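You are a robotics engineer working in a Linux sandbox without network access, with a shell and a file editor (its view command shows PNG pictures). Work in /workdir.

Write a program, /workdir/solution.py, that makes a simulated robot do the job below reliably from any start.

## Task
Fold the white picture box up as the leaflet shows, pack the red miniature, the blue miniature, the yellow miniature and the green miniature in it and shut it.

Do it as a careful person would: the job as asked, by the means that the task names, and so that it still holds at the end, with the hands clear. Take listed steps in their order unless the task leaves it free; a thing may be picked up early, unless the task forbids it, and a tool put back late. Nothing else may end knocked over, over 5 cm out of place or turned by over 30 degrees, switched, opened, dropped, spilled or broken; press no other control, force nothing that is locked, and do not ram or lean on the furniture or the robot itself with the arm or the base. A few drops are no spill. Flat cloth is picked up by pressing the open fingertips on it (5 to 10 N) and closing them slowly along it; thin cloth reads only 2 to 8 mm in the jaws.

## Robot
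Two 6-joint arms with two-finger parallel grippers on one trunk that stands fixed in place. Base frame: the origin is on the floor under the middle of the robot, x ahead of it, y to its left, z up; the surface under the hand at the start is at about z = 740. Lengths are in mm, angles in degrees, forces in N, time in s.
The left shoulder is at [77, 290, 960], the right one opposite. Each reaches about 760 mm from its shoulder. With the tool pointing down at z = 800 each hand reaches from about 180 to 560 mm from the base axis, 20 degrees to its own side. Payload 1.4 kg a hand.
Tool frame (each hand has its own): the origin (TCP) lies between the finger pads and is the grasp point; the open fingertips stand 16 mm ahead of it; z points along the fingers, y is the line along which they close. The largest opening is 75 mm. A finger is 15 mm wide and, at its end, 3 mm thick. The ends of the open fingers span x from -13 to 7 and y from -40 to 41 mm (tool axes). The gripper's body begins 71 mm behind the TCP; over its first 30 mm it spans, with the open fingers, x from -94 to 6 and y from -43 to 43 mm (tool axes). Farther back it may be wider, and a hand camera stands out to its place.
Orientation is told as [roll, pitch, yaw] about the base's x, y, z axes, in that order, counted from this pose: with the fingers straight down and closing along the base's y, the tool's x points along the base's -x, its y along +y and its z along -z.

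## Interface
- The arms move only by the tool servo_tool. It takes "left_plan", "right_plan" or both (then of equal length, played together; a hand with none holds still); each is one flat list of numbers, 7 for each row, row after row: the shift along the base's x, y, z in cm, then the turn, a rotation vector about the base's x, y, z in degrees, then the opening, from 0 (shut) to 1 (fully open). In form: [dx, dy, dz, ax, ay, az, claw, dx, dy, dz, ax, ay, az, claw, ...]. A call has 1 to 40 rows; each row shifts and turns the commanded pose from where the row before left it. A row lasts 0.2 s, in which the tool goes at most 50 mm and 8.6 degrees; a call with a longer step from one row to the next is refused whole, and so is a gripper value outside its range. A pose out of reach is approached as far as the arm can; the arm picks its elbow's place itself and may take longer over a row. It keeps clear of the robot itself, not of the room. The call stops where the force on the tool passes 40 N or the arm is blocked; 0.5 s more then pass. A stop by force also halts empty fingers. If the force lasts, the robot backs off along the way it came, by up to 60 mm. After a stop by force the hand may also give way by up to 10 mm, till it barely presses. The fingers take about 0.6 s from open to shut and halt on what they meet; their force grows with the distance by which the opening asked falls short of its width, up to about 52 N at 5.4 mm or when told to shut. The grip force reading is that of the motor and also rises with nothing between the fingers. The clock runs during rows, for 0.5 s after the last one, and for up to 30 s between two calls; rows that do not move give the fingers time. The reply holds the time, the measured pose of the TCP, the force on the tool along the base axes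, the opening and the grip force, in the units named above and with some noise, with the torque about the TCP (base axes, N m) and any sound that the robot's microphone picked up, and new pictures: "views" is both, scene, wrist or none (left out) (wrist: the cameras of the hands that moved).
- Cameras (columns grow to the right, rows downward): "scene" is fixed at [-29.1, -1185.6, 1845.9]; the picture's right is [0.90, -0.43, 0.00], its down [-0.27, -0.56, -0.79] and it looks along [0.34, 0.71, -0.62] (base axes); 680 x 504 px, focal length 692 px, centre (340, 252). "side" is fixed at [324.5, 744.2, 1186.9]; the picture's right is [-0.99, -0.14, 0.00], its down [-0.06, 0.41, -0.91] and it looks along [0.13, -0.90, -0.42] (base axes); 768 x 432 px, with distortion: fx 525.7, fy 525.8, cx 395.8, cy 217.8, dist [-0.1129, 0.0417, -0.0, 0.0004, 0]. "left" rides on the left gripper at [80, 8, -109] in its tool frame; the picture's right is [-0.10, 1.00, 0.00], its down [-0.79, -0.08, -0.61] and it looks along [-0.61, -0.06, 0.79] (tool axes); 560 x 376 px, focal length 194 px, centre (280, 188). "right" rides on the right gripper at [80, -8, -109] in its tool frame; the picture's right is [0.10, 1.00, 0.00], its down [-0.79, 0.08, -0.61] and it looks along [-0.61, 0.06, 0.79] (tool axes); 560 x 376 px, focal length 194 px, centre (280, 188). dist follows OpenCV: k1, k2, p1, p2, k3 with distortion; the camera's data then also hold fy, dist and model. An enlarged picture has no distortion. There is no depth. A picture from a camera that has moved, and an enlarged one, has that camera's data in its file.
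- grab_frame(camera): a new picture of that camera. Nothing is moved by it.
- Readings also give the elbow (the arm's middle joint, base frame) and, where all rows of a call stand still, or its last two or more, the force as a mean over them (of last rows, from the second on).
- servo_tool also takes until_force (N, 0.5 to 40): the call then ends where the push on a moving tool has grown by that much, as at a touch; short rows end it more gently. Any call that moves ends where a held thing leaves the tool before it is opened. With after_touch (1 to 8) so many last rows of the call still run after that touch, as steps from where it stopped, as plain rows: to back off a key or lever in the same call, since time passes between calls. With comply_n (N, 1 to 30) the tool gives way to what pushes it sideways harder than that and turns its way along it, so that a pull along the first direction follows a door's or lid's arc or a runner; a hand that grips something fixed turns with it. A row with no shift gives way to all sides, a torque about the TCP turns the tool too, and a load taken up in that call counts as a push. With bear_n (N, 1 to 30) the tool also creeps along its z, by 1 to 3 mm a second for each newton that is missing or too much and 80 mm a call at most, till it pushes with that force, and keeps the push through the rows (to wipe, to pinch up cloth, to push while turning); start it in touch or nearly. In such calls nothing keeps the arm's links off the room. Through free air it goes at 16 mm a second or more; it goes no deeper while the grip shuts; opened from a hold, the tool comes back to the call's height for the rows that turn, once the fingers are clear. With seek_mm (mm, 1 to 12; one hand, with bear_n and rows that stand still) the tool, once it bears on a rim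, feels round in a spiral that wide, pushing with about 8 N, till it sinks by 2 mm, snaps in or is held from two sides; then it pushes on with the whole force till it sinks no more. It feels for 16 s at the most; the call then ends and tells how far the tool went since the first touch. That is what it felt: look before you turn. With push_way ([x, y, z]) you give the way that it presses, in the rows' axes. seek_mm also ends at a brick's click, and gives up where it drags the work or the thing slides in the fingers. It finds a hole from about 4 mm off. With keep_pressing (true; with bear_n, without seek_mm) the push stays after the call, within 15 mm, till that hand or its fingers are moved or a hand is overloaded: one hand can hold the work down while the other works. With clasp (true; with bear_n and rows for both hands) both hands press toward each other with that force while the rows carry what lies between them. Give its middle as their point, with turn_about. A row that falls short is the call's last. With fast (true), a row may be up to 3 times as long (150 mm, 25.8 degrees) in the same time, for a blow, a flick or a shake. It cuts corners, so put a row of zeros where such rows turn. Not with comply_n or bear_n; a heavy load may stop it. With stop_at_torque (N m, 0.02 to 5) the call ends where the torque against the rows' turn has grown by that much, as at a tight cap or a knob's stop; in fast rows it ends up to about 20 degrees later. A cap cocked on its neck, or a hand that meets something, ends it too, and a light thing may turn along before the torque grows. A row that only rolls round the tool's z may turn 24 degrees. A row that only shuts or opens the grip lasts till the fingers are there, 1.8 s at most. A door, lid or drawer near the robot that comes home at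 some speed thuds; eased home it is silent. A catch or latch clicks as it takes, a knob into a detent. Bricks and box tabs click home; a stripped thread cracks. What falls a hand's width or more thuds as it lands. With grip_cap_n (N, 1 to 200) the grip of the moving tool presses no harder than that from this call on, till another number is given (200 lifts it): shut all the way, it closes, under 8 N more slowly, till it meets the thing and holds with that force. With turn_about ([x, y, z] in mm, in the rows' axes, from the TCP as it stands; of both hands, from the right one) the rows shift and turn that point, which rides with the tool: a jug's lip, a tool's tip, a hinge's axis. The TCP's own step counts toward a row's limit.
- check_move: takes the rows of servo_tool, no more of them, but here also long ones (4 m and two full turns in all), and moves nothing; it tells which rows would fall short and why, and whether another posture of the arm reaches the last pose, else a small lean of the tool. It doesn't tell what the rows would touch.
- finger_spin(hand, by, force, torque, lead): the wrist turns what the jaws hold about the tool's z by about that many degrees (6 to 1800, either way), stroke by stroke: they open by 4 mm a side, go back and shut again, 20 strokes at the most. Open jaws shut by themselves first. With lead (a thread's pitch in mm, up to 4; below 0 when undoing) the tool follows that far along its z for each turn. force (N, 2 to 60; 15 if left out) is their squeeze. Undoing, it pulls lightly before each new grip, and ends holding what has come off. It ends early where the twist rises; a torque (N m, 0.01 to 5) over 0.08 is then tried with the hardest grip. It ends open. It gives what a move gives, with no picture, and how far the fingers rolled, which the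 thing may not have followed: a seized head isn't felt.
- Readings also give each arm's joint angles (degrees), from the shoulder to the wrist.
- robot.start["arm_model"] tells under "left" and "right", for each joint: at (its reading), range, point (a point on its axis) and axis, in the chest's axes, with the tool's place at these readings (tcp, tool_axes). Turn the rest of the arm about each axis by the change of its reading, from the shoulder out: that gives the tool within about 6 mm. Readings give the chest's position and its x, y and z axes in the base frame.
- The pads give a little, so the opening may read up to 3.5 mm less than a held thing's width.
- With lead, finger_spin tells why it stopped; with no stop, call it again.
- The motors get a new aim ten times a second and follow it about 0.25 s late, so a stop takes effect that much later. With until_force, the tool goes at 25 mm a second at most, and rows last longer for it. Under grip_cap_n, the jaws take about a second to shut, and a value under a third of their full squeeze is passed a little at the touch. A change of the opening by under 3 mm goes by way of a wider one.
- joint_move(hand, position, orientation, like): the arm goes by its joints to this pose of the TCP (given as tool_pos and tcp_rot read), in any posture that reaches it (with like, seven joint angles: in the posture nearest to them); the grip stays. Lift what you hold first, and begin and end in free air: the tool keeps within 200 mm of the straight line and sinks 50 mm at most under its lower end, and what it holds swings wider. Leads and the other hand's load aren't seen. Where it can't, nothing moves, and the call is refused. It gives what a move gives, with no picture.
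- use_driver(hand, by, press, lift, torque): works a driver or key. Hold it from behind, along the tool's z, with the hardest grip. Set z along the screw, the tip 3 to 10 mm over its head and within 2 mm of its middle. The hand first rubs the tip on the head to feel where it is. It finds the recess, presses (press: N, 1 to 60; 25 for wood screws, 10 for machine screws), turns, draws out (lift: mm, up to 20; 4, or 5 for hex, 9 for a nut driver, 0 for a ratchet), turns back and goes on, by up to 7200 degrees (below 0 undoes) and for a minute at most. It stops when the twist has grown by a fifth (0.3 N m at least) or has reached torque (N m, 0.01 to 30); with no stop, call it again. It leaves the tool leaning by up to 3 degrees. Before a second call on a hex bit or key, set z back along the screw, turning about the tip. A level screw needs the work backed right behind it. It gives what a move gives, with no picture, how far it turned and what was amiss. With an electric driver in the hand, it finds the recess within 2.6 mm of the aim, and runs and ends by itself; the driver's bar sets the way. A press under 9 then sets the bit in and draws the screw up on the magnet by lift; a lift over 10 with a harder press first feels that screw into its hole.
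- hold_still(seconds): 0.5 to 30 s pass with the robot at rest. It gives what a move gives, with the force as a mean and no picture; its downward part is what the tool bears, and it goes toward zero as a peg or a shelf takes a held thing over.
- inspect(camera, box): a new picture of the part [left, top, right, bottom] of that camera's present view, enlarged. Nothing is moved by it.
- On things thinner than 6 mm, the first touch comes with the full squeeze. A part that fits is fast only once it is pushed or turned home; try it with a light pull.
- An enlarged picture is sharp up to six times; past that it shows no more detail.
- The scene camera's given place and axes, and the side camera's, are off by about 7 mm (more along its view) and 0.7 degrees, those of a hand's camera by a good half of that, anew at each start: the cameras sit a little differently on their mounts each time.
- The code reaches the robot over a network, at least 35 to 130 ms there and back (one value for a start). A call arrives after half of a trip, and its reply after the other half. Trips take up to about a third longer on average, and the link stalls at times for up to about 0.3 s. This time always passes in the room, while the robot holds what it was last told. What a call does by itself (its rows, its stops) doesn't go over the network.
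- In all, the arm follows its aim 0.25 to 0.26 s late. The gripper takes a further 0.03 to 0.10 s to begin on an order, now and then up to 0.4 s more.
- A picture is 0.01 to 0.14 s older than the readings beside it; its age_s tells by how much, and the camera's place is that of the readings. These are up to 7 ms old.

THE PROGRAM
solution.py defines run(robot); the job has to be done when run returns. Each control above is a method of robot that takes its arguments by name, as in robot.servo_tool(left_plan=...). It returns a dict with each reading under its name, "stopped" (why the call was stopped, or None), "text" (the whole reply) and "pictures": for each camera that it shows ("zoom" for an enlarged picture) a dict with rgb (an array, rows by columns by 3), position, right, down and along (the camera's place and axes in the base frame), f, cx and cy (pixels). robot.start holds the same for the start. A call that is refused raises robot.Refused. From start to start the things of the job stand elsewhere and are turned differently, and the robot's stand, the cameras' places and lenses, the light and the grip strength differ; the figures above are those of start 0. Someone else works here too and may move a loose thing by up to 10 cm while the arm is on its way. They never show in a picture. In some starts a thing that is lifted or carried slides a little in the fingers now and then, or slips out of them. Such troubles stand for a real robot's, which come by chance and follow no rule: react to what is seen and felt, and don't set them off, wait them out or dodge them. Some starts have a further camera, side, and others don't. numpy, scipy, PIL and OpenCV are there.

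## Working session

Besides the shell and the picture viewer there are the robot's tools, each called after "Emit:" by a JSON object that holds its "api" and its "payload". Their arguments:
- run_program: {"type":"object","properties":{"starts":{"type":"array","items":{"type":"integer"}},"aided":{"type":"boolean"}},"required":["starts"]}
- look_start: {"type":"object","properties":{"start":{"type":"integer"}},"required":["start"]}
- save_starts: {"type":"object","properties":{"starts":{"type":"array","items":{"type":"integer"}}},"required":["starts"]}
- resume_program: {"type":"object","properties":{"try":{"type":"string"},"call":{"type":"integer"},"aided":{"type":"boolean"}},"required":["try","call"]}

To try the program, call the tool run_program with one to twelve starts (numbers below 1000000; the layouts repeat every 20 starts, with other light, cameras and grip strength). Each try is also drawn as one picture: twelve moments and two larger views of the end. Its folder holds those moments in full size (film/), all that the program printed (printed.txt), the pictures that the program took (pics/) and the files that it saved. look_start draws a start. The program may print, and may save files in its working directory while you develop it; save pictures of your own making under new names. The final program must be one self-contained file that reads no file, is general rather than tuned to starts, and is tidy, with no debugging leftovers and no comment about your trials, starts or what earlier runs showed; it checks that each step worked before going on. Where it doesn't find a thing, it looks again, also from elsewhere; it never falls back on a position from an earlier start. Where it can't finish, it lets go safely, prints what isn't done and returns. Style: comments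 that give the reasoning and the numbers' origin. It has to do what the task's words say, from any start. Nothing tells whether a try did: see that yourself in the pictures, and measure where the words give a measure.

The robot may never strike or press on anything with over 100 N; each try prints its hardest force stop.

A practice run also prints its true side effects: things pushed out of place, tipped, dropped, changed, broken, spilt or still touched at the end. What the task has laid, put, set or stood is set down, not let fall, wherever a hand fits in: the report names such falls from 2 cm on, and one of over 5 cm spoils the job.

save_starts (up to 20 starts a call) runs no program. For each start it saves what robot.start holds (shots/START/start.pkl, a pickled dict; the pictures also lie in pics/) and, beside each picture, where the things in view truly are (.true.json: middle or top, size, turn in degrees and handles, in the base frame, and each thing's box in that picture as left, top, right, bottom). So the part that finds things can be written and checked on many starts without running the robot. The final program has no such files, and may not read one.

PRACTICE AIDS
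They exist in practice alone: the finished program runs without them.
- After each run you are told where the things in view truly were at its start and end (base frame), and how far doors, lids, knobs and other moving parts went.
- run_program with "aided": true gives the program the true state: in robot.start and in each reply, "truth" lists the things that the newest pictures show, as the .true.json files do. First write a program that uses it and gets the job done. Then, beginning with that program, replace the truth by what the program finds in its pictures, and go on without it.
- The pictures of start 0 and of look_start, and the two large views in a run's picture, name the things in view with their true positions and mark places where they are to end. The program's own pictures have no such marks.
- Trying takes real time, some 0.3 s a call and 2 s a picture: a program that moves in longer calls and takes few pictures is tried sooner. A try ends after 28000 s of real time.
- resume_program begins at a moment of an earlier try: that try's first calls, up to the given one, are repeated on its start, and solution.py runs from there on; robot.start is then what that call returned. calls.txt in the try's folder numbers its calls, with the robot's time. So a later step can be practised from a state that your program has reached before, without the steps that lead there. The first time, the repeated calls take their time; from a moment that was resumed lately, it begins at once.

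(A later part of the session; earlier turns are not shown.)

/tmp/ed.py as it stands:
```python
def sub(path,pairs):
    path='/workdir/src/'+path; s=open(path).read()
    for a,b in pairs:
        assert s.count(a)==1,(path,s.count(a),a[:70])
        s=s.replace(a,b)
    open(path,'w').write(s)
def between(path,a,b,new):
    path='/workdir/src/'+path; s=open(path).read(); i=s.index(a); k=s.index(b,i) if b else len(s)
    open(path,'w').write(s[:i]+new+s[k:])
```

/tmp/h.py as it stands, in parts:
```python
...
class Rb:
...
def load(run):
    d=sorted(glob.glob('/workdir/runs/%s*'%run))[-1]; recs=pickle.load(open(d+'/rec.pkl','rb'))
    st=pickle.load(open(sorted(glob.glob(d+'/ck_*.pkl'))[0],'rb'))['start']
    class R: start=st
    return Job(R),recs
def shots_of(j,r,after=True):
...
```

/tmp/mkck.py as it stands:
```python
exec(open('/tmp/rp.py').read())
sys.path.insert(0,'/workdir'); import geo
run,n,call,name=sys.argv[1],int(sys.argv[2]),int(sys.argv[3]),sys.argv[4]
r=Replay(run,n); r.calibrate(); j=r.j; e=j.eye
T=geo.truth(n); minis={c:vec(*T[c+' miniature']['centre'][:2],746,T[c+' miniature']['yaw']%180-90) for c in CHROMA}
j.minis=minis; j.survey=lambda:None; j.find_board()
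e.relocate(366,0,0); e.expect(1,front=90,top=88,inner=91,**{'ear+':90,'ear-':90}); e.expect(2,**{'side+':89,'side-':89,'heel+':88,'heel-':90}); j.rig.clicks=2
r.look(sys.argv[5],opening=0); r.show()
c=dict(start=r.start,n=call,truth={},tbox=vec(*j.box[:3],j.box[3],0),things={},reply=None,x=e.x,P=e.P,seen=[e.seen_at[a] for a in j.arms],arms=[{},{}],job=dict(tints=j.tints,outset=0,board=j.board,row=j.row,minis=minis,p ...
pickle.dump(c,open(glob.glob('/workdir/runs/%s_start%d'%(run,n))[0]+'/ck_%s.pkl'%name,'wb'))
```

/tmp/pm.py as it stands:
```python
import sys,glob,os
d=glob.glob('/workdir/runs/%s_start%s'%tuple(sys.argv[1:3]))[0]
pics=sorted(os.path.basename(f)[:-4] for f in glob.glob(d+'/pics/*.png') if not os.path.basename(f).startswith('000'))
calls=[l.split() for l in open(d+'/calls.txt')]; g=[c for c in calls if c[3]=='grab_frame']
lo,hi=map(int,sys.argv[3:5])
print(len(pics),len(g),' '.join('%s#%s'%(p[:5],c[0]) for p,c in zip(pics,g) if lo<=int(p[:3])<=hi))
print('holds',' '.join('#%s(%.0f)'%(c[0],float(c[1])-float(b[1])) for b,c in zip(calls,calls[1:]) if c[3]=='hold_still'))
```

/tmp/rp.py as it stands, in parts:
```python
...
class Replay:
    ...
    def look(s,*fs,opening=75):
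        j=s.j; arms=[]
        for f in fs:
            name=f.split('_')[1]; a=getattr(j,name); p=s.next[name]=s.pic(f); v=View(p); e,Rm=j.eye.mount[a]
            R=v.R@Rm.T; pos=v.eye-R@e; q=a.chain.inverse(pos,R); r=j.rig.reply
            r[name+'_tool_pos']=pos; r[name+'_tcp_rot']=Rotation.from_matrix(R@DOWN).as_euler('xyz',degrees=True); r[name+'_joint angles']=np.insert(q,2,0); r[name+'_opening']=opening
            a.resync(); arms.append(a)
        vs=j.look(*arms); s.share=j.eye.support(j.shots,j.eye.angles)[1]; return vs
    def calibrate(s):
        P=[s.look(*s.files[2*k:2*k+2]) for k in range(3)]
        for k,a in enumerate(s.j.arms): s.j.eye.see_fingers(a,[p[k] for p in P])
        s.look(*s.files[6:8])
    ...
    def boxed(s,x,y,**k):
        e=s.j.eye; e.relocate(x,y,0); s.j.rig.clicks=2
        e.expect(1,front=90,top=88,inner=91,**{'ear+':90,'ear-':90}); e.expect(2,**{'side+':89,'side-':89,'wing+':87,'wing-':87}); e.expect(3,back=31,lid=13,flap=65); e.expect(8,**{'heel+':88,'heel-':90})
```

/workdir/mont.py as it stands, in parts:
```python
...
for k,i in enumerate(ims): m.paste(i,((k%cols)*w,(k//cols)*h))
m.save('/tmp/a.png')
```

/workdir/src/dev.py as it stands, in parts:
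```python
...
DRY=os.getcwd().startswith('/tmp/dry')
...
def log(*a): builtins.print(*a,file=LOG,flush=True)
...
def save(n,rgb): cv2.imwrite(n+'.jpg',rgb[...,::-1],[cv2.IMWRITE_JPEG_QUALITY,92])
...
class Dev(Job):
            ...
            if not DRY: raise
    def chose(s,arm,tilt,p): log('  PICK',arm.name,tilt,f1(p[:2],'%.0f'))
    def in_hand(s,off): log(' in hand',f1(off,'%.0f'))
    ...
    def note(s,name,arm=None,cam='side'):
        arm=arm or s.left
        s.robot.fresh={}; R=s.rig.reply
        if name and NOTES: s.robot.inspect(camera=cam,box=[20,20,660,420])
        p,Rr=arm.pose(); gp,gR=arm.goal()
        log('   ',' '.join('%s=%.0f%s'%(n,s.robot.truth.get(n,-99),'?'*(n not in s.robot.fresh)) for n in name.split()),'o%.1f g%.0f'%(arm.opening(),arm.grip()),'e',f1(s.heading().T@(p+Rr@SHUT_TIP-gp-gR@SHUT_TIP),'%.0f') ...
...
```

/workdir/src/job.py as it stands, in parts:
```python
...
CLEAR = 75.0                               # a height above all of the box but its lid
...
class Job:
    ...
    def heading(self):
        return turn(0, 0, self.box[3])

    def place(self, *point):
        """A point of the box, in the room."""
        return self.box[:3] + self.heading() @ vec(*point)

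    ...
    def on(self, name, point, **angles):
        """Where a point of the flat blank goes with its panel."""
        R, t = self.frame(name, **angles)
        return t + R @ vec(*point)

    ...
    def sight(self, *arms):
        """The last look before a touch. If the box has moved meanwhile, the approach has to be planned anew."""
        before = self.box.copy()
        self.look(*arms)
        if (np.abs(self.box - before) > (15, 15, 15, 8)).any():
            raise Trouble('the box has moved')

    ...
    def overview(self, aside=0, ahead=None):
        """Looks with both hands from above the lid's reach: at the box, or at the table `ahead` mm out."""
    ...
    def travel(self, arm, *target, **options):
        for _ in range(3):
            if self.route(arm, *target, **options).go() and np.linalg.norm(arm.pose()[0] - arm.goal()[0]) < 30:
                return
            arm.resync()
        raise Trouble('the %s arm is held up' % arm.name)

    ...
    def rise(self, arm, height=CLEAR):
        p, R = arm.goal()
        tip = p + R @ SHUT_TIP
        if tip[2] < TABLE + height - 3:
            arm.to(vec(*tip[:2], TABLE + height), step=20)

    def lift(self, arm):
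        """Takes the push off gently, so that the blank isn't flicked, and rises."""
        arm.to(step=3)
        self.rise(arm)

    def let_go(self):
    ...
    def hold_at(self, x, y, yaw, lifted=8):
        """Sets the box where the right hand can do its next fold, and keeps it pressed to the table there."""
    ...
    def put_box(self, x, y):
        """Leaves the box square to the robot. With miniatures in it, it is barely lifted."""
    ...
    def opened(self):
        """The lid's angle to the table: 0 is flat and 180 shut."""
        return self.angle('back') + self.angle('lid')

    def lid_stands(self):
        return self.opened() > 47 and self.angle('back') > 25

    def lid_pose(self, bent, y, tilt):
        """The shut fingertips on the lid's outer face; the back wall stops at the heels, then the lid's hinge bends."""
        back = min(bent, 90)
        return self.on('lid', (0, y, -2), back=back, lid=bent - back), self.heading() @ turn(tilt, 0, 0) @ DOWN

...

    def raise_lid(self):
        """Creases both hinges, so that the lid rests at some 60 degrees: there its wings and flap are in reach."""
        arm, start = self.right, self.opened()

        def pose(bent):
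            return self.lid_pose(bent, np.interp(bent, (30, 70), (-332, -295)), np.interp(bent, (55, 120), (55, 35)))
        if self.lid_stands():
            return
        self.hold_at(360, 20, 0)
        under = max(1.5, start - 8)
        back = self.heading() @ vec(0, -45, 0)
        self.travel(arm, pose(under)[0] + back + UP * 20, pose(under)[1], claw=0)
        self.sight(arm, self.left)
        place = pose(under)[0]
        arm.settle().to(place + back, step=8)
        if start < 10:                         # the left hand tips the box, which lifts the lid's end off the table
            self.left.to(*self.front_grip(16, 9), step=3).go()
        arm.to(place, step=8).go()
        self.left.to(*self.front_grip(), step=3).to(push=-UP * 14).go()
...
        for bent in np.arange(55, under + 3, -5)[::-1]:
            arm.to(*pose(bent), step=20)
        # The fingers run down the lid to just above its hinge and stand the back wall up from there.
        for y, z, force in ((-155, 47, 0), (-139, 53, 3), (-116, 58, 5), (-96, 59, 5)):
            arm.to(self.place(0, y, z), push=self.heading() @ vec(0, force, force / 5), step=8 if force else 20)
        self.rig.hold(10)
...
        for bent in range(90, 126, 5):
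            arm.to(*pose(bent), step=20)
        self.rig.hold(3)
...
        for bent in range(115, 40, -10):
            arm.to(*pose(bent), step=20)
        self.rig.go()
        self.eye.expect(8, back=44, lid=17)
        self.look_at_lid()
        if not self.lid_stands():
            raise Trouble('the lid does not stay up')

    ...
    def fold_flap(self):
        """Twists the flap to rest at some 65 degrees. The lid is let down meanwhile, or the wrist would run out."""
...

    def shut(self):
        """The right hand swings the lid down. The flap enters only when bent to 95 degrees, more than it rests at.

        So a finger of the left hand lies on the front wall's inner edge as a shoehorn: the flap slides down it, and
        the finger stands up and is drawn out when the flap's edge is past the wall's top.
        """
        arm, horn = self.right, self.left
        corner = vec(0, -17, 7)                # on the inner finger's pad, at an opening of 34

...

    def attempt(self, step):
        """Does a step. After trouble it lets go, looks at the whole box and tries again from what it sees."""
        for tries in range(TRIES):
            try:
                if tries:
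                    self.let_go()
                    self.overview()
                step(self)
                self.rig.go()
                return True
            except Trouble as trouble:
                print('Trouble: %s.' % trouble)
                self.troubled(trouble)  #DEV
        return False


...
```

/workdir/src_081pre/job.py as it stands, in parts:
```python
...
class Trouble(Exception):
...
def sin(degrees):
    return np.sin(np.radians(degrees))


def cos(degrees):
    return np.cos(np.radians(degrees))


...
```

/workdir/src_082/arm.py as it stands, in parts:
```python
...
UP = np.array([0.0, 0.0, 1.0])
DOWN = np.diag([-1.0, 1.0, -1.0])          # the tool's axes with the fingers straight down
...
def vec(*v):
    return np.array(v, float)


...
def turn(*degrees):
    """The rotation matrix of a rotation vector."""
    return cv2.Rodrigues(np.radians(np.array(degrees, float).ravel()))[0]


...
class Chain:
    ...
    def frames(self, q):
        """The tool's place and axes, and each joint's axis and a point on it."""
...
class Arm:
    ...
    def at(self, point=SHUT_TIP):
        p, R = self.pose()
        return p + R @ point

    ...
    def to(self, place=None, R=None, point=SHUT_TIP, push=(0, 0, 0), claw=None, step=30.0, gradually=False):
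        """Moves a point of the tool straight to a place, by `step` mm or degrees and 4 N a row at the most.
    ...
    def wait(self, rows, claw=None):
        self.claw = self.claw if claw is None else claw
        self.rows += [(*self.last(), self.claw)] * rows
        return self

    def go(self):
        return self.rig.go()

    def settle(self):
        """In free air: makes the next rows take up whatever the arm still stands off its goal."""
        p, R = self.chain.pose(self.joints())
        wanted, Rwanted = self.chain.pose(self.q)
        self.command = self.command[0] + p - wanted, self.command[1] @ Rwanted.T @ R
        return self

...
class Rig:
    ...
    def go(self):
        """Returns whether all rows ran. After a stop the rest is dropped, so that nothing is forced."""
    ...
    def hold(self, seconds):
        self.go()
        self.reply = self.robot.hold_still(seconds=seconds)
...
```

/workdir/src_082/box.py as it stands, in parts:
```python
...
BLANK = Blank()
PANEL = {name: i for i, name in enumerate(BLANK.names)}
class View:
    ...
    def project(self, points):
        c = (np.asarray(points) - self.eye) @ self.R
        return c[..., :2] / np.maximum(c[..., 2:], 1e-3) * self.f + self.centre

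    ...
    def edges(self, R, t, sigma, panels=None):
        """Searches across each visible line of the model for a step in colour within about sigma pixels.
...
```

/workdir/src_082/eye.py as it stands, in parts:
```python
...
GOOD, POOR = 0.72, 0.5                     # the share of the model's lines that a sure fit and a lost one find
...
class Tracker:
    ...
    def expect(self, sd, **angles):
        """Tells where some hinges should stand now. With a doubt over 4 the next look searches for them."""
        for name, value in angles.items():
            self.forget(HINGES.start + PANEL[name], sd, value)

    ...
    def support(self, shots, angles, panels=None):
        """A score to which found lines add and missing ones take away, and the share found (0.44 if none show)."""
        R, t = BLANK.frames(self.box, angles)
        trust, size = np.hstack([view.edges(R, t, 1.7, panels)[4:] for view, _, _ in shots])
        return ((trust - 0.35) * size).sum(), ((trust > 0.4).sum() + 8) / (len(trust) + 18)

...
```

```bash
cd /workdir && for d in runs/07[5-7]_start* runs/08[01]_start*; do [ -f $d/log.txt ] && awk -v n=${d##*start} '/== raise_lid/{on=1} /== fold_near_wing/{on=0} on&&/ e \(/{sub(/top=[0-9?]*/,""); gsub(/ +/," "); sub(/o0.0 g[0-9]+ /,""); printf "%s%s|", n, $0}' $d/log.txt; done | fold -w 200; echo
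```

```text
42 back=4? lid=15 e (-1 -3 -4) F (3 -3 -1)|42 back=65 lid=37 e (-2 3 -2) F (2 -2 -2)|42 back=65? lid=46 flap=1 e (-0 1 1) F (-3 -2 0)|44 back=-1? lid=38 e (1 1 0) F (3 -4 1)|44 back=51 lid=57 e (-3 3 
-2) F (-2 -2 -1)|44 back=51? lid=73 flap=1 e (2 2 -3) F (-2 -2 -0)|47 back=-0? lid=25 e (0 -4 -3) F (3 -3 -1)|47 back=60 lid=44 e (-3 1 -2) F (3 -2 -2)|47 back=60? lid=54 flap=-0 e (0 -1 0) F (-3 -3 -
0)|48 back=3? lid=18 e (-1 -2 -1) F (4 -2 0)|48 back=64 lid=36 e (-3 4 -1) F (2 -3 -3)|48 back=64? lid=43 flap=0 e (-2 2 0) F (-4 -2 0)|50 back=-0? lid=21 e (-2 -1 -4) F (4 -4 -1)|50 back=65 lid=36 e 
(-5 3 -3) F (0 -2 -3)|50 back=65? lid=43 flap=0 e (-2 2 0) F (-3 -2 0)|51 back=3? lid=15 e (-2 0 -3) F (4 -4 0)|51 back=3? lid=39 e (-4 9 5) F (-3 -2 -2)|51 back=22 lid=80 flap=-0 e (-2 4 3) F (-3 -2 
0)|51 back=7? lid=47 e (-1 -1 0) F (-0 -1 -2)|51 back=10 lid=41 e (-1 5 6) F (2 -0 -2)|51 back=15 lid=56 flap=-0 e (-1 -4 -0) F (-4 -4 -1)|53 back=81 lid=32 e (-2 9 9) F (2 -2 -2)|54 back=84 lid=27 e 
(-3 9 8) F (2 -3 -2)|69 back=80 lid=31 e (-1 7 7) F (3 -2 -2)|72 back=81 lid=33 e (-2 10 9) F (3 -2 -1)|75 back=86 lid=24 e (-4 8 8) F (4 -2 -2)|76 back=82 lid=29 e (1 8 8) F (2 -2 -2)|77 back=77 lid=
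37 e (-0 10 10) F (2 -2 -1)|78 back=79 lid=36 e (-2 10 9) F (4 -3 -2)|79 back=81 lid=31 e (-2 7 8) F (2 -2 -1)|80 back=83 lid=29 e (-2 8 8) F (4 -2 -2)|81 back=78 lid=37 e (-1 9 9) F (3 -3 -2)|82 back
=84 lid=31 e (-0 10 7) F (2 -3 -1)|100 back=72 lid=42 e (-0 8 11) F (4 -3 -2)|101 back=82 lid=29 e (-3 9 10) F (3 -2 -2)|102 back=77 lid=39 e (-3 10 9) F (3 -2 -1)|103 back=82 lid=30 e (-3 9 10) F (2 
-2 -1)|104 back=82 lid=33 e (-3 9 8) F (2 -3 -1)|105 back=79 lid=34 e (-3 8 10) F (3 -2 -2)|106 back=67 lid=51 e (-2 8 9) F (2 -2 -1)|108 back=79 lid=35 e (-1 11 11) F (1 -2 -0)|109 back=82 lid=28 e (
-2 8 8) F (3 -2 -2)|111 back=81 lid=30 e (-2 9 8) F (3 -2 -2)|112 back=80 lid=33 e (-0 9 9) F (2 -3 -2)|113 back=78 lid=34 e (-1 9 10) F (0 -2 -1)|114 back=82 lid=29 e (-3 8 8) F (2 -2 -2)|115 back=79
 lid=36 e (-3 9 7) F (1 -3 -2)|116 back=81 lid=30 e (-2 8 8) F (4 -2 -1)|117 back=75 lid=40 e (-1 10 9) F (2 -3 -2)|118 back=75 lid=40 e (-2 8 9) F (2 -1 -1)|119 back=82 lid=31 e (-3 9 9) F (3 -2 -2)|
140 back=83 lid=30 e (-1 8 8) F (2 -3 -2)|145 back=82 lid=29 e (-3 10 9) F (2 -1 -1)|149 back=86 lid=30 e (-3 8 7) F (1 -2 -2)|150 back=74 lid=41 e (-2 10 9) F (3 -2 -1)|
```

```bash
cd /workdir
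cp /tmp/rp.py /tmp/mkck.py /tmp/pm.py /tmp/h.py /tmp/ed.py src_082/ 
cat > /tmp/e.py <<'E'
exec(open('/tmp/ed.py').read())
sub('job.py',[('''    def raise_lid(self):
        """Creases both hinges, so that the lid rests at some 60 degrees: there its wings and flap are in reach."""
        arm, start = self.right, self.opened()
''','''    def raise_lid(self):
        if not self.lid_stands():
            self.crease_lid()

    def crease_lid(self):
        """Creases both hinges, so that the lid rests at some 60 degrees: there its wings and flap are in reach."""
        arm, start = self.right, self.opened()
'''),
('''        if self.lid_stands():
            return
        self.hold_at(360, 20, 0)
''','''        self.hold_at(360, 20, 0)
'''),
('''        self.note('back lid side+ side- heel+ heel- ear+ ear-', arm)  #DEV
        for bent in np.arange(55''','''        for bent in np.arange(55'''),
('''        # The fingers run down the lid to just above its hinge and stand the back wall up from there.
        for y, z, force in ((-155, 47, 0), (-139, 53, 3), (-116, 58, 5), (-96, 59, 5)):
            arm.to(self.place(0, y, z), push=self.heading() @ vec(0, force, force / 5), step=8 if force else 20)
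        self.rig.hold(10)
''','''        # The fingers run down the lid, over its hinge, and push the back wall itself upright: a push on the lid would
        # crease the lid's hinge instead.
        for y, z, force in ((-155, 47, 0), (-139, 53, 3), (-124, 50, 4), (-117, 36, 5), (-109, 30, 7), (-99, 30, 8)):
            arm.to(self.place(0, y, z), push=self.heading() @ vec(0, force, 0), step=6 if force else 20)
            if force: self.rig.go(); self.note('back lid', arm)  #DEV
        self.rig.hold(10)
'''),
("self.eye.expect(8, back=44, lid=17)","self.eye.expect(8, back=44, lid=max(15, self.angle('lid')))")])
between('job.py','    def shut(self):','    def attempt','''    def swing_lid(self):
        """The right hand swings the lid down. The flap enters only when bent to 95 degrees, more than it rests at.

        So a finger of the left hand lies on the front wall's inner edge as a shoehorn: the flap slides down it, and
        the finger stands up and is drawn out when the flap's edge is past the wall's top. Returns whether the lid
        has gone all the way.
        """
        arm, horn = self.right, self.left
        corner = vec(0, -17, 7)                # on the inner finger's pad, at an opening of 34

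        def pose(bent):
            return self.lid_pose(bent, np.interp(bent, (55, 110), (-305, -235)), np.interp(bent, (55, 165), (55, 28)))

        def guide(tilt, height=0, drawn=0):
            R = self.heading() @ turn(-tilt, 0, 0) @ DOWN
            return self.place(0, 88.2, 42 + height) - R[:, 2] * drawn, R, corner

        def press(*stages):
            """Whether the lid gives way. Propped on a wall it holds the hand up, and more force would crush it."""
            for bent, force in stages:
                arm.to(*pose(bent), push=self.heading() @ vec(0, sin(bent), cos(bent)) * force, step=5)
            moved = self.rig.go()
            self.note('back lid flap wing+ wing-', arm)  #DEV
            return moved and arm.at()[2] < pose(stages[-1][0])[0][2] + 12
        self.put_box(np.clip(self.box[0], 350, 375), np.clip(self.box[1], 0, 40))
        start = self.opened()
        self.travel(horn, *guide(52, 20), claw=34)
        behind = self.on('lid', (0, np.interp(start, (55, 110), (-305, -235)), -30))
        self.travel(arm, behind, pose(start)[1], claw=0)
        self.sight(horn, arm)
        horn.settle().to(*guide(52), step=3).to(point=corner, push=-UP * 3).go()
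        for bent in np.arange(start - 10, 135, 6):
            arm.to(*pose(bent), step=15)
        smooth = press((140, 2.5), (148, 2.5)) and press((155, 2.5), (160, 2.5), (164, 2.5))
        if smooth:
            for tilt, force in ((44, 3), (36, 2), (28, 1), (15, 0)):
                horn.to(*guide(tilt), -UP * force, step=3)
            smooth = self.rig.go() and press((167, 5), (170, 7), (172, 9), (174, 10))
            horn.to(*guide(22), step=3).to(*guide(24, 0, 30), step=4)
        horn.to(*guide(35, 20, 70), step=10).go()
        if smooth and press((180, 15)) and arm.wait(10).go():
            self.lift(arm, 150)
            return True
        arm.to(step=3)
        for bent in range(140, 50, -10):       # the lid follows the fingers back up
            arm.to(*pose(bent), step=20)
        return False

    def is_shut(self):
        """Whether the pictures show the back wall upright, the lid level with the rim, and no flap outside."""
        flap = BLANK.moves[:, PANEL['flap']]
        outside = [self.eye.support(self.shots, np.where(flap, angle, self.eye.angles), flap)[0]
                   for angle in range(-30, 61, 5)]
        self.verdict(outside)  #DEV
        return self.angle('back') > 75 and 178 < self.opened() < 190 and max(outside) < 10

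    def shut(self):
        """The back wall has to come up before the lid comes down, or the wings land on the heels."""
        if self.opened() < 130:
            self.fold_flap()
            if self.angle('back') < self.angle('lid') + 8:
                self.crease_lid()
            if self.swing_lid():
                self.eye.expect(4.5, back=87, lid=93)
                self.eye.expect(2, flap=85)
            else:
                self.eye.expect(10, back=45, lid=35, flap=60)
            self.overview()
        if not self.is_shut():
            raise Trouble('the lid does not stay shut')

''')
sub('job.py',[('''    def lift(self, arm):
        """Takes the push off gently, so that the blank isn't flicked, and rises."""
        arm.to(step=3)
        self.rise(arm)
''','''    def lift(self, arm, height=CLEAR):
        """Takes the push off gently, so that the card isn't flicked, and rises."""
        arm.to(step=3)
        self.rise(arm, height)
''')])
sub('dev.py',[("    def chose(s,","    def verdict(s,o): log('VERDICT back %.0f lid %.0f flap shows %.1f'%(s.angle('back'),s.angle('lid'),max(o)))\n    def chose(s,")])
E
python3 /tmp/e.py; sed -n '/    def overview/,/def check/p' src/job.py | head -3; ./mk 164 083 raise_lid | head -3; grep -E "WARN|CRASH|TROUBLE" /tmp/dry/log.txt
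```

```text
    def overview(self, aside=0, ahead=None):
        """Looks with both hands from above the lid's reach: at the box, or at the table `ahead` mm out."""
        x, pitch = (np.interp(ahead or self.box[0], (350, 580), span) for span in ((365, 430), (-7, -20)))
resume try 083_start164 call 268
dry ok
  PICK left 21 (607 131)
CRASH ValueError('need at least one array to concatenate')
WARN ('stand', 'right', ('fold_near_wing', 'fold_wing', 'grip_edge')) 157
WARN ('armcard', 'right', ('fold_flap',)) -22
```

```bash
cd /workdir && cat > /tmp/e.py <<'E'
exec(open('/tmp/ed.py').read())
sub('dev.py',[("    def chose(s,","    def is_shut(s): return DRY or Job.is_shut(s)\n    def chose(s,")])
E
python3 /tmp/e.py; ./mk 164 083 raise_lid >/dev/null; grep -E "WARN|CRASH|TROUBLE" /tmp/dry/log.txt
cat > /tmp/t4.py <<'E'
exec(open('/tmp/h.py').read())
for d in sorted(glob.glob('/workdir/runs/08[0125]_start*')):
    try: j,recs=load(os.path.basename(d))
    except Exception as e:
        try:
            recs=pickle.load(open(d+'/rec.pkl','rb')); j=Job(Rb(int(d[-3:]) if os.path.exists('/workdir/shots/%d'%int(d[-3:])) else 4))
        except Exception: continue
    j.shots=shots_of(j,recs[-1]); o=[]
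    if j.opened()<130: continue
    j.verdict=o.extend; ok=j.is_shut()
    print(os.path.basename(d)[:3]+d[-3:],ok,'%.0f %.0f'%(j.angle('back'),j.opened()),'%.0f@%d'%(max(o),-30+5*np.argmax(o)),'sh%.2f'%j.eye.support(j.shots,j.eye.angles)[1],end=' | ')
E
python3 /tmp/t4.py
```

```text
WARN ('stand', 'right', ('fold_near_wing', 'fold_wing', 'grip_edge')) 157
WARN ('armcard', 'right', ('fold_flap',)) -22
080100 False 87 178 21@40 sh0.95 | 080101 False 88 179 19@40 sh0.96 | 080102 False 88 178 17@60 sh0.92 | 080103 False 87 178 32@40 sh0.97 | 080104 False 87 178 27@40 sh0.94 | 080105 False 87 178 35@40 sh0.93 | 080106 False 87 178 35@40 sh0.96 | 080108 False 88 179 16@55 sh0.95 | 080109 False 88 178 23@40 sh0.96 | 080111 False 88 178 30@40 sh0.97 | 081112 False 88 178 32@40 sh0.96 | 081113 True 90 182 10@60 sh0.86 | 081114 False 88 182 23@25 sh0.95 | 081115 False 88 178 24@40 sh0.97 | 081117 False 87 178 28@40 sh0.95 | 081118 False 86 181 17@45 sh0.93 | 081119 False 88 178 24@40 sh0.95 | 081140 False 87 178 26@40 sh0.95 | 081145 False 87 178 33@40 sh0.94 | 081149 False 87 178 17@50 sh0.98 | 081150 False 88 178 23@40 sh0.95 | 082116 False 87 178 28@35 sh0.95 | 085164 False 79 176 36@-5 sh0.75 | 
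```

```bash
cd /workdir && cat > /tmp/t4.py <<'E'
exec(open('/tmp/h.py').read())
from PIL import Image
ims=[]
for d in sorted(glob.glob('/workdir/runs/08[0125]_start*')):
    try: j,recs=load(os.path.basename(d))
    except Exception as e:
        try:
            recs=pickle.load(open(d+'/rec.pkl','rb')); j=Job(Rb(int(d[-3:]) if os.path.exists('/workdir/shots/%d'%int(d[-3:])) else 4))
        except Exception: continue
    j.shots=shots_of(j,recs[-1]); o=[]
    if j.opened()<130: continue
    e=j.eye; flap=BLANK.moves[:,PANEL['flap']]; A=range(-30,61,5)
    s0=e.support(j.shots,e.angles); o=[e.support(j.shots,np.where(flap,a,e.angles))[0]-s0[0] for a in A]
    sh=[e.support(j.shots,np.where(flap,a,e.angles),flap)[1] for a in A]
    print(os.path.basename(d)[:3]+d[-3:],'%.0f %.0f'%(j.angle('back'),j.opened()),'%.0f@%d'%(max(o),A[np.argmax(o)]),'%.2f@%d'%(max(sh),A[np.argmax(sh)]),'sh%.2f'%s0[1],end=' | ')
    if d[-3:] in('164','105'):
        for v,_,_ in j.shots:
            im=cv2.resize(v.rgb,None,fx=2,fy=2,interpolation=cv2.INTER_CUBIC); keep,P,sl,miss,w,_=v.edges(*e.frames(),1.7)
            for u,ww in zip(v.project(P),w): cv2.circle(im,tuple(int(x) for x in np.round(u*2+.5)),1,(255,0,0) if ww<.4 else (0,0,255),-1)
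            c=int(v.project(j.place(0,0,40))[0]*2); ims.append(im[:380,max(0,c-280):max(0,c-280)+560])
Image.fromarray(np.vstack([np.hstack(ims[:2]),np.hstack(ims[2:4])])).save('/tmp/a.png')
E
python3 /tmp/t4.py
```

```text
080100 87 178 -3@40 0.82@60 sh0.95 | 080101 88 179 -6@40 0.81@60 sh0.96 | 080102 88 178 -25@60 0.83@60 sh0.92 | 080103 87 178 6@40 0.87@40 sh0.97 | 080104 87 178 -7@40 0.82@60 sh0.94 | 080105 87 178 -0@40 0.90@40 sh0.93 | 080106 87 178 -1@40 0.89@35 sh0.96 | 080108 88 179 -0@55 0.81@60 sh0.95 | 080109 88 178 -1@40 0.83@60 sh0.96 | 080111 88 178 -16@40 0.85@40 sh0.97 | 081112 88 178 5@40 0.88@40 sh0.96 | 081113 90 182 7@60 0.83@60 sh0.86 | 081114 88 182 -13@40 0.83@35 sh0.95 | 081115 88 178 -2@40 0.85@60 sh0.97 | 081117 87 178 4@40 0.86@40 sh0.95 | 081118 86 181 -34@45 0.84@60 sh0.93 | 081119 88 178 -1@40 0.83@50 sh0.95 | 081140 87 178 4@40 0.85@50 sh0.95 | 081145 87 178 8@40 0.88@40 sh0.94 | 081149 87 178 -26@60 0.83@55 sh0.98 | 081150 88 178 0@40 0.82@60 sh0.95 | 082116 87 178 -18@45 0.83@60 sh0.95 | 085164 79 176 60@-5 0.86@0 sh0.75 | 
```

View /tmp/a.png

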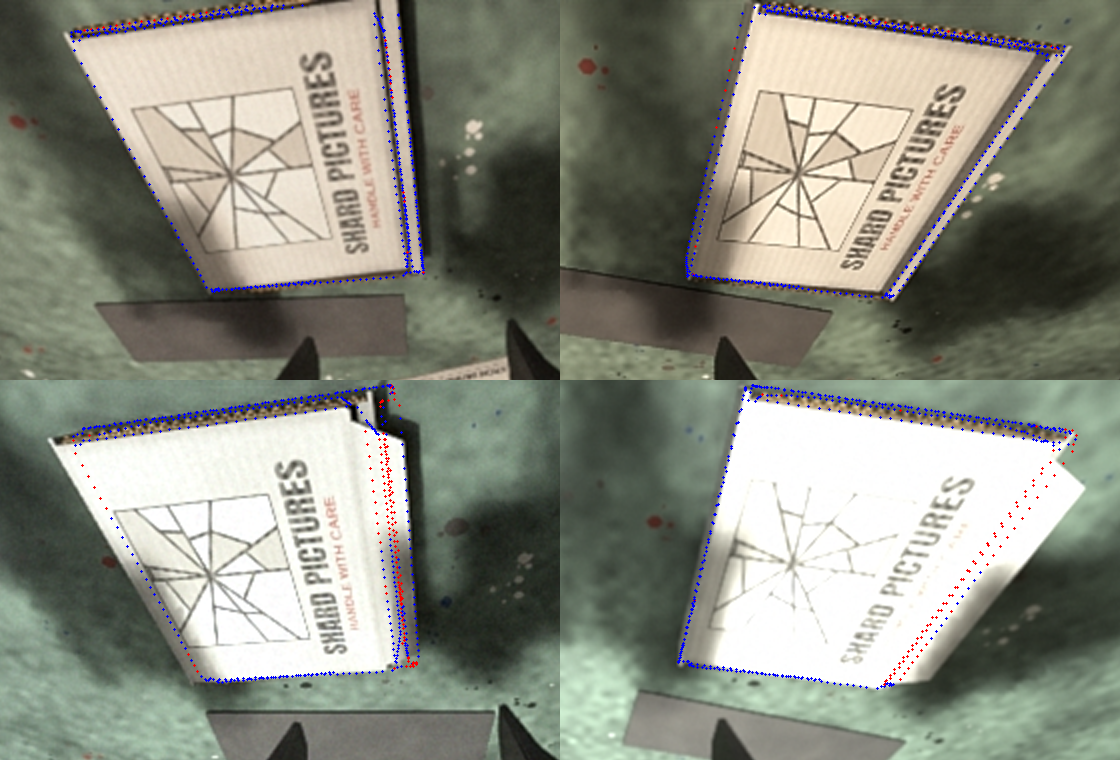

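```bash
cd /workdir && cat > /tmp/t4.py <<'E'
exec(open('/tmp/rp.py').read())
def stats(j,tag):
    e=j.eye; flap=BLANK.moves[:,PANEL['flap']]; A=range(-30,26,5)
    s0=e.support(j.shots,e.angles); o=[e.support(j.shots,np.where(flap,a,e.angles))[0]-s0[0] for a in A]
    t=e.support(j.shots,e.angles,BLANK.moves[:,PANEL['top']])
    print(tag,'%.0f/%.0f'%(j.angle('back'),j.opened()),'d%.0f'%max(o),'t%.2f'%t[1],'s%.2f'%s0[1],end=' | ')
for d in sorted(glob.glob('/workdir/runs/0[78][01257]_start*')):
    try: j,recs=load(os.path.basename(d))
    except Exception as e: continue
    if not recs or int(os.path.basename(d)[:3])<77: continue
    j.shots=shots_of(j,recs[-1])
    if j.opened()>130: stats(j,os.path.basename(d)[:3]+d[-3:])
for n,x,y,fs in((160,378,40,('467_left','468_right')),(164,380,30,('472_left','473_right'))):
  for smooth in (1,0):
    r=Replay('083',n); r.calibrate(); r.boxed(x,y); e=r.j.eye; e.expect(1,**{'heel+':88,'heel-':90}); r.next['scene']=r.start['pictures']['scene']
    if smooth: e.expect(4.5,back=87,lid=93); e.expect(2,flap=85)
    else: e.expect(10,back=45,lid=35,flap=60)
    try: r.look(*fs); stats(r.j,'\n%d sm%d'%(n,smooth))
    except Trouble as t: print(n,smooth,t)
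E
python3 /tmp/t4.py
```

```text
077t69 88/178 d-79 t0.87 s0.95 | 077t72 88/178 d-88 t0.88 s0.94 | 077t75 88/178 d-73 t0.88 s0.96 | 077t76 88/179 d-38 t0.90 s0.97 | 077t77 87/181 d-44 t0.89 s0.95 | 077t78 88/181 d-32 t0.88 s0.97 | 077t79 88/182 d-27 t0.89 s0.98 | 077t80 87/178 d-82 t0.88 s0.96 | 077t81 89/178 d-72 t0.85 s0.92 | 077t82 88/178 d-76 t0.89 s0.94 | 080100 87/178 d-82 t0.88 s0.95 | 080101 88/179 d-75 t0.86 s0.96 | 080102 88/178 d-98 t0.93 s0.92 | 080103 87/178 d-79 t0.88 s0.97 | 080104 87/178 d-81 t0.88 s0.94 | 080105 87/178 d-81 t0.88 s0.93 | 080106 87/178 d-78 t0.88 s0.96 | 080108 88/179 d-51 t0.88 s0.95 | 080109 88/178 d-76 t0.88 s0.96 | 080111 88/178 d-87 t0.93 s0.97 | 081112 88/178 d-68 t0.88 s0.96 | 081113 90/182 d-20 t0.87 s0.86 | 081114 88/182 d-34 t0.89 s0.95 | 081115 88/178 d-78 t0.88 s0.97 | 081117 87/178 d-71 t0.89 s0.95 | 081118 86/181 d-63 t0.93 s0.93 | 081119 88/178 d-72 t0.89 s0.95 | 081140 87/178 d-81 t0.88 s0.95 | 081145 87/178 d-71 t0.88 s0.94 | 081149 87/178 d-97 t0.92 s0.98 | 081150 88/178 d-70 t0.87 s0.95 | 082116 87/178 d-75 t0.91 s0.95 | 085164 79/176 d60 t0.26 s0.75 | 
160 sm1 87/168 d-56 t0.82 s0.85 | 
160 sm0 47/165 d0 t0.81 s0.86 | 
164 sm1 97/182 d5 t0.86 s0.91 | 
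164 sm0 101/178 d-72 t0.62 s0.88 | 
```

```bash
cd /workdir && cat > /tmp/e.py <<'E'
exec(open('/tmp/ed.py').read())
between('job.py','    def is_shut(self):','    def shut(self)','''    def is_shut(self):
        """Whether the last look shows the lid level, and the front wall's top, which a flap left outside would hide."""
        return self.opened() > 174 and self.eye.support(self.shots, self.eye.angles, BLANK.moves[:, PANEL['top']])[1] > POOR

''')
sub('job.py',[("""        return self.opened() > 174 and self.eye.support(self.shots, self.eye.angles, BLANK.moves[:, PANEL['top']])[1] > POOR
""","""        _, share = self.eye.support(self.shots, self.eye.angles, BLANK.moves[:, PANEL['top']])
        return self.opened() > 174 and share > POOR
"""),
('''        """The back wall has to come up before the lid comes down, or the wings land on the heels."""
        if self.opened() < 130:
''','''        """The back wall has to come up before the lid comes down, or the wings land on the heels.

        A lid that is down already is only looked at: pressing one that is wedged would crush the box.
        """
        if self.opened() < 130:
''')])
sub('dev.py',[("""    def verdict(s,o): log('VERDICT back %.0f lid %.0f flap shows %.1f'%(s.angle('back'),s.angle('lid'),max(o)))\n""","")])
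E
python3 /tmp/e.py; ./mk 164 083 raise_lid | head -2; grep -E "CRASH|TROUBLE" /tmp/dry/log.txt
```

```text
resume try 083_start164 call 268
dry ok
```

Emit:
{"api": "resume_program", "payload": {"try": "083_start164", "call": 268, "aided": true}}

```text
start 164: the program ran to its end; ended at 913 s after 204 calls; force stops 1, the hardest at 40 N; side effects: flat box front is still touched; flat box inner is still touched; picture: runs/086_start164/film.png
truly, at the start (base frame, mm): white picture box middle [328.0, 4.0, 741.0], turned 170.0 degrees; red miniature middle [573.0, -113.0, 754.0], turned 85.0 degrees; white picture box inside top [327.0, 3.0, 743.0], turned 170.0 degrees; blue miniature middle [585.0, -31.0, 754.0], turned 80.0 degrees; yellow miniature middle [596.0, 50.0, 754.0], turned 83.0 degrees; green miniature middle [607.0, 131.0, 754.0], turned 79.0 degrees; white picture box front wall middle [347.0, 119.0, 741.0], turned to -0.0 degrees (shut 90.0, open 0.0); white picture box wall top middle [351.0, 142.0, 741.0], turned to 0.0 degrees (shut 90.0, open 0.0); white picture box inner wall middle [355.0, 164.0, 741.0], turned to 0.0 degrees (shut 90.0, open 0.0); white picture box right front ear middle [238.0, 139.0, 741.0], turned to 0.0 degrees (shut 90.0, open 0.0); white picture box right back ear middle [199.0, -91.0, 741.0], turned to 0.0 degrees (shut 90.0, open 0.0); white picture box back wall middle [308.0, -110.0, 741.0], turned to -0.0 degrees (shut 90.0, open 0.0); white picture box right side middle [218.0, 23.0, 741.0], turned to 0.0 degrees (shut 90.0, open 0.0); white picture box left front ear middle [457.0, 101.0, 741.0], turned to 0.0 degrees (shut 90.0, open 0.0); white picture box right lid wing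 middle [188.0, -205.0, 741.0], turned to 0.0 degrees (shut 90.0, open 0.0); white picture box lid middle [289.0, -220.0, 741.0], turned to 0.0 degrees (shut 90.0, open 0.0)
truly, at the end (base frame, mm): white picture box middle [373.0, 26.0, 741.0], turned -179.0 degrees; red miniature middle [573.0, -113.0, 754.0], turned 85.0 degrees; white picture box inside top [373.0, 25.0, 743.0], turned -179.0 degrees; blue miniature middle [585.0, -31.0, 754.0], turned 80.0 degrees; yellow miniature middle [596.0, 50.0, 754.0], turned 83.0 degrees; green miniature middle [607.0, 131.0, 754.0], turned 79.0 degrees; white picture box inner wall middle [372.0, 116.0, 762.0], turned to 94.8 degrees (shut 90.0, open 0.0); white picture box front wall middle [372.0, 123.0, 761.0], turned to 89.9 degrees (shut 90.0, open 0.0); white picture box wall top middle [372.0, 120.0, 781.0], turned to 85.9 degrees (shut 90.0, open 0.0); white picture box right front ear middle [304.0, 119.0, 761.0], turned to 89.5 degrees (shut 90.0, open 0.0); white picture box right side middle [281.0, 26.0, 761.0], turned to 88.7 degrees (shut 90.0, open 0.0); white picture box left side middle [465.0, 27.0, 761.0], turned to 88.8 degrees (shut 90.0, open 0.0); white picture box right back ear middle [304.0, -67.0, 761.0], turned to 90.6 degrees (shut 90.0, open 0.0); white picture box left back ear middle [444.0, -67.0, 761.0], turned to 88.9 degrees (shut 90.0, open 0.0); white picture box back wall middle [374.0, -90.0, 744.0], turned to 8.2 degrees (shut 90.0, open 0.0); drying board middle [590.0, 9.0, 743.0], turned 82.0 degrees
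truly, parts that move: white picture box front wall turns from 90 (shut) to 0 (open) degrees: -0 at the start, -0 to 90.6 on the way, 89.9 at the end; white picture box wall top turns from 90 (shut) to 0 (open) degrees: 0 at the start, 0 to 90.2 on the way, 85.9 at the end; white picture box inner wall turns from 90 (shut) to 0 (open) degrees: 0 at the start, 0 to 94.9 on the way, 94.8 at the end; white picture box right front ear turns from 90 (shut) to 0 (open) degrees: 0 at the start, 0 to 90 on the way, 89.5 at the end; white picture box right back ear turns from 90 (shut) to 0 (open) degrees: 0 at the start, 0 to 90.9 on the way, 90.6 at the end; white picture box back wall turns from 90 (shut) to 0 (open) degrees: -0 at the start, -0.6 to 25.8 on the way, 8.2 at the end; white picture box right side turns from 90 (shut) to 0 (open) degrees: 0 at the start, 0 to 89 on the way, 88.7 at the end; white picture box left front ear turns from 90 (shut) to 0 (open) degrees: 0 at the start, 0 to 0 on the way, 0 at the end
Trouble: the lid does not stay up.
Trouble: the lid does not stay up.
Trouble: the lid does not stay up.
Trouble: the lid does not stay up.
Trouble: the lid does not stay up.
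Trouble: the lid does not stay up.
```

```bash
cd /workdir; ./lg 164 | grep -v -E "PICK|in box|in hand|o4[89]|^ [rbyg][(-]" | cut -c1-150
```

```text
== raise_lid #268 15:04:58 t=543
v000 #271 l 0.79 (377 -3 0) off(-5 8 1) top=90 inner=89 front=89 side+=89 side-=89 heel+=88 heel-=91 
v002 #275 lr 0.80 (360 18 -0) ear-=90 
 >> 280 row 3R: the force on the tool passed its limit at 40 N (the readings are from after the stop)
 back=-0 lid=1 o0.0 g0 e (-1 2 -1) F (3 -1 -0)
 back=-0 lid=1 o0.0 g0 e (-2 3 1) F (1 -2 1)
 back=-0 lid=1 o0.0 g0 e (-3 5 1) F (-1 -0 3)
 back=-0 lid=1 o0.0 g0 e (-3 9 5) F (2 -0 2)
 back=-0 lid=1 o0.0 g0 e (-3 12 7) F (-2 -1 2)
 back=-0 lid=1 side+=89 side-=89 heel+=88 heel-=91 ear+=-99? ear-=90 o0.0 g0 e (-4 12 7) F (1 0 2)
 back=-0 lid=1? side+=89 side-=89 heel+=88 heel-=91 ear+=-99? ear-=90 o0.0 g0 e (0 -4 -4) F (-4 -2 -1)
v006 #300 rl 0.68/0.78 (364 22 1) 
TROUBLE #300 Trouble('the lid does not stay up') ['raise_lid', 'crease_lid']
 back=22 lid=54 o0.0 g30 e (-2 1 -2) F (1 -3 -3)
 back=26 lid=72 o0.0 g31 e (-3 1 -0) F (-1 -5 2)
 back=20 lid=104 o0.0 g30 e (-3 5 6) F (2 -5 2)
 back=22 lid=123 o0.0 g30 e (-4 7 7) F (-3 -4 3)
 back=22 lid=125 o0.0 g30 e (-4 2 8) F (2 -10 3)
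 back=22 lid=125 side+=89? side-=89? heel+=89 heel-=91 ear+=-99? ear-=90 o0.0 g30 e (-4 3 8) F (-0 -9 5)
 back=22? lid=113 side+=89 side-=89 heel+=89? heel-=91? ear+=-99? ear-=90 o0.0 g30 e (-1 -1 -1) F (-4 -3 -0)
v013 #335 rl 0.56/0.56/0.46 (366 29 1) back=8 ERR back+13
TROUBLE #335 Trouble('the lid does not stay up') ['raise_lid', 'crease_lid']
v015 #342 lr 0.64/0.70/0.65 (368 35 1) off(-2 13 2) lid=70 ERR lid-12 back+8
v016 #345 l 0.80 (365 31 1) off(-5 9 2) ERR back+8
v018 #349 rl 0.81 (366 28 1) inner=93 ERR lid-9
 back=11 lid=82 o0.0 g39 e (0 5 4) F (7 -2 -3)
 back=13 lid=99 o0.0 g38 e (-1 7 5) F (-1 -2 2)
 back=11 lid=117 o0.0 g38 e (-1 11 11) F (0 -1 4)
 back=15 lid=128 o0.0 g38 e (-1 13 12) F (0 -3 3)
 back=17 lid=127 o0.0 g38 e (-2 6 13) F (1 -10 4)
 back=18 lid=127 side+=89? side-=89? heel+=89 heel-=91 ear+=-99? ear-=90 o0.0 g39 e (-2 7 13) F (0 -8 4)
 back=18? lid=114 side+=89 side-=89 heel+=89? heel-=91? ear+=-99? ear-=90 o0.0 g39 e (1 -2 -0) F (-3 -3 -1)
TROUBLE #370 Trouble('the lid does not stay up') ['raise_lid', 'crease_lid']
 back=10 lid=84 o0.0 g42 e (-1 5 1) F (4 -1 -2)
 back=13 lid=100 o0.0 g42 e (-1 7 5) F (0 -1 2)
 back=12 lid=118 o0.0 g43 e (-2 12 9) F (-3 -0 3)
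 back=15 lid=128 o0.0 g42 e (-2 12 11) F (-0 -3 3)
 back=16 lid=128 o0.0 g42 e (-2 4 11) F (-2 -10 3)
 back=17 lid=127 side+=89? side-=89? heel+=89 heel-=91 ear+=-99? ear-=90 o0.0 g42 e (-2 5 12) F (-2 -9 5)
 back=17? lid=114 side+=89 side-=89 heel+=89? heel-=91? ear+=-99? ear-=90 o0.0 g43 e (-0 -1 -0) F (-4 -2 -1)
TROUBLE #404 Trouble('the lid does not stay up') ['raise_lid', 'crease_lid']
v029 #410 lr 0.78 (369 31 2) top=86 
 back=9 lid=84 o0.0 g40 e (-2 4 0) F (-0 -1 -1)
 back=13 lid=101 o0.0 g41 e (-2 8 4) F (2 -2 1)
 back=12 lid=119 o0.0 g41 e (-2 12 9) F (-4 -0 4)
 back=15 lid=128 o0.0 g41 e (-3 12 11) F (-1 -4 3)
 back=17 lid=127 o0.0 g41 e (-2 6 12) F (-1 -10 3)
 back=18 lid=127 side+=89? side-=89? heel+=89 heel-=91 ear+=-99? ear-=90 o0.0 g41 e (-2 7 12) F (-0 -9 4)
 back=18? lid=114 side+=89 side-=89 heel+=89? heel-=91? ear+=-99? ear-=90 o0.0 g41 e (0 -1 -1) F (-4 -2 -1)
TROUBLE #438 Trouble('the lid does not stay up') ['raise_lid', 'crease_lid']
v037 #447 l 0.80 (367 35 2) ERR top+5
v039 #451 rl 0.83 (368 35 2) ERR inner-5
 back=10 lid=84 o0.0 g42 e (-0 5 2) F (4 -2 -2)
 back=13 lid=100 o0.0 g42 e (-1 7 5) F (-0 -2 2)
 back=12 lid=118 o0.0 g42 e (-1 12 9) F (-4 -1 3)
 back=16 lid=128 o0.0 g42 e (-1 13 11) F (-3 -2 3)
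 back=17 lid=128 o0.0 g42 e (-2 6 12) F (-1 -9 4)
 back=18 lid=127 side+=89? side-=89? heel+=90 heel-=91 ear+=-99? ear-=90 o0.0 g42 e (-1 7 12) F (1 -8 4)
 back=18? lid=114 side+=89 side-=89 heel+=90? heel-=91? ear+=-99? ear-=90 o0.0 g42 e (0 -1 -1) F (-4 -3 -0)
v041 #472 rl 0.86 (368 36 2) ERR inner-5
TROUBLE #472 Trouble('the lid does not stay up') ['raise_lid', 'crease_lid']
CRASH RuntimeError('enough')
 at run if not s.attempt(getattr(Dev,step)): log('GAVE UP'); break
 at attempt self.troubled(trouble) #DEV
 at troubled if s.bad>MAXBAD: raise RuntimeError('enough')
== end #472 15:18:29
```

```bash
cd /workdir && ls runs/086_start164/pics | grep -v json | head -40 | tr '\n' ' '; ls runs/085_start164/pics | grep -v json | head -14 | tr '\n' ' '; sed -n '1,60p' runs/086_start164/calls.txt | awk '{printf "%s:%s%s ",$1,$2,substr($4,1,1)}'; echo; sed -n '269,330p' runs/086_start164/calls.txt | awk '{printf "%s:%s%s ",$1,$2,substr($4,1,1)}' | cut -c1-50
```

```text
314_left.png 317_left.png 318_right.png 320_right.png 321_left.png 327_zoom.png 329_zoom.png 331_zoom.png 333_zoom.png 335_zoom.png 337_zoom.png 340_zoom.png 343_right.png 344_left.png 349_left.png 350_right.png 353_left.png 356_right.png 357_left.png 362_zoom.png 364_zoom.png 366_zoom.png 368_zoom.png 371_zoom.png 373_zoom.png 376_zoom.png 379_right.png 380_left.png 381_scene.png 386_left.png 387_right.png 388_scene.png 391_left.png 394_right.png 395_left.png 399_zoom.png 401_zoom.png 403_zoom.png 405_zoom.png 407_zoom.png 314_left.png 317_left.png 318_right.png 320_right.png 321_left.png 325_zoom.png 329_zoom.png 332_zoom.png 335_right.png 336_left.png 338_left.png 339_right.png 341_right.png 347_zoom.png 1:3.8s 2:3.9g 3:3.9g 4:6.6s 5:6.6g 6:6.7g 7:11.1s 8:11.2g 9:11.2g 10:14.4s 11:17.0s 12:17.1g 13:17.2g 14:21.8s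 15:25.2s 16:25.3g 17:25.4g 18:27.9s 19:29.3s 20:30.1s 21:30.9s 22:34.1s 23:34.2g 24:34.3g 25:37.1s 26:38.5s 27:38.5g 28:38.6g 29:41.8s 30:42.8s 31:44.1s 32:45.3s 33:46.5s 34:47.3s 35:48.5s 36:50.4s 37:51.2s 38:52.4s 39:53.7s 40:54.5s 41:55.4s 42:57.8s 43:60.6s 44:61.6s 45:62.8s 46:64.1s 47:65.4s 48:66.5s 49:67.7s 50:69.6s 51:71.2s 52:73.3s 53:76.1s 54:76.2g 55:77.3s 56:78.3s 57:78.4g 58:78.5g 59:81.8s 60:82.8s 
269:544.1s 270:548.1s 271:548.1g 272:551.6s 273:55
```

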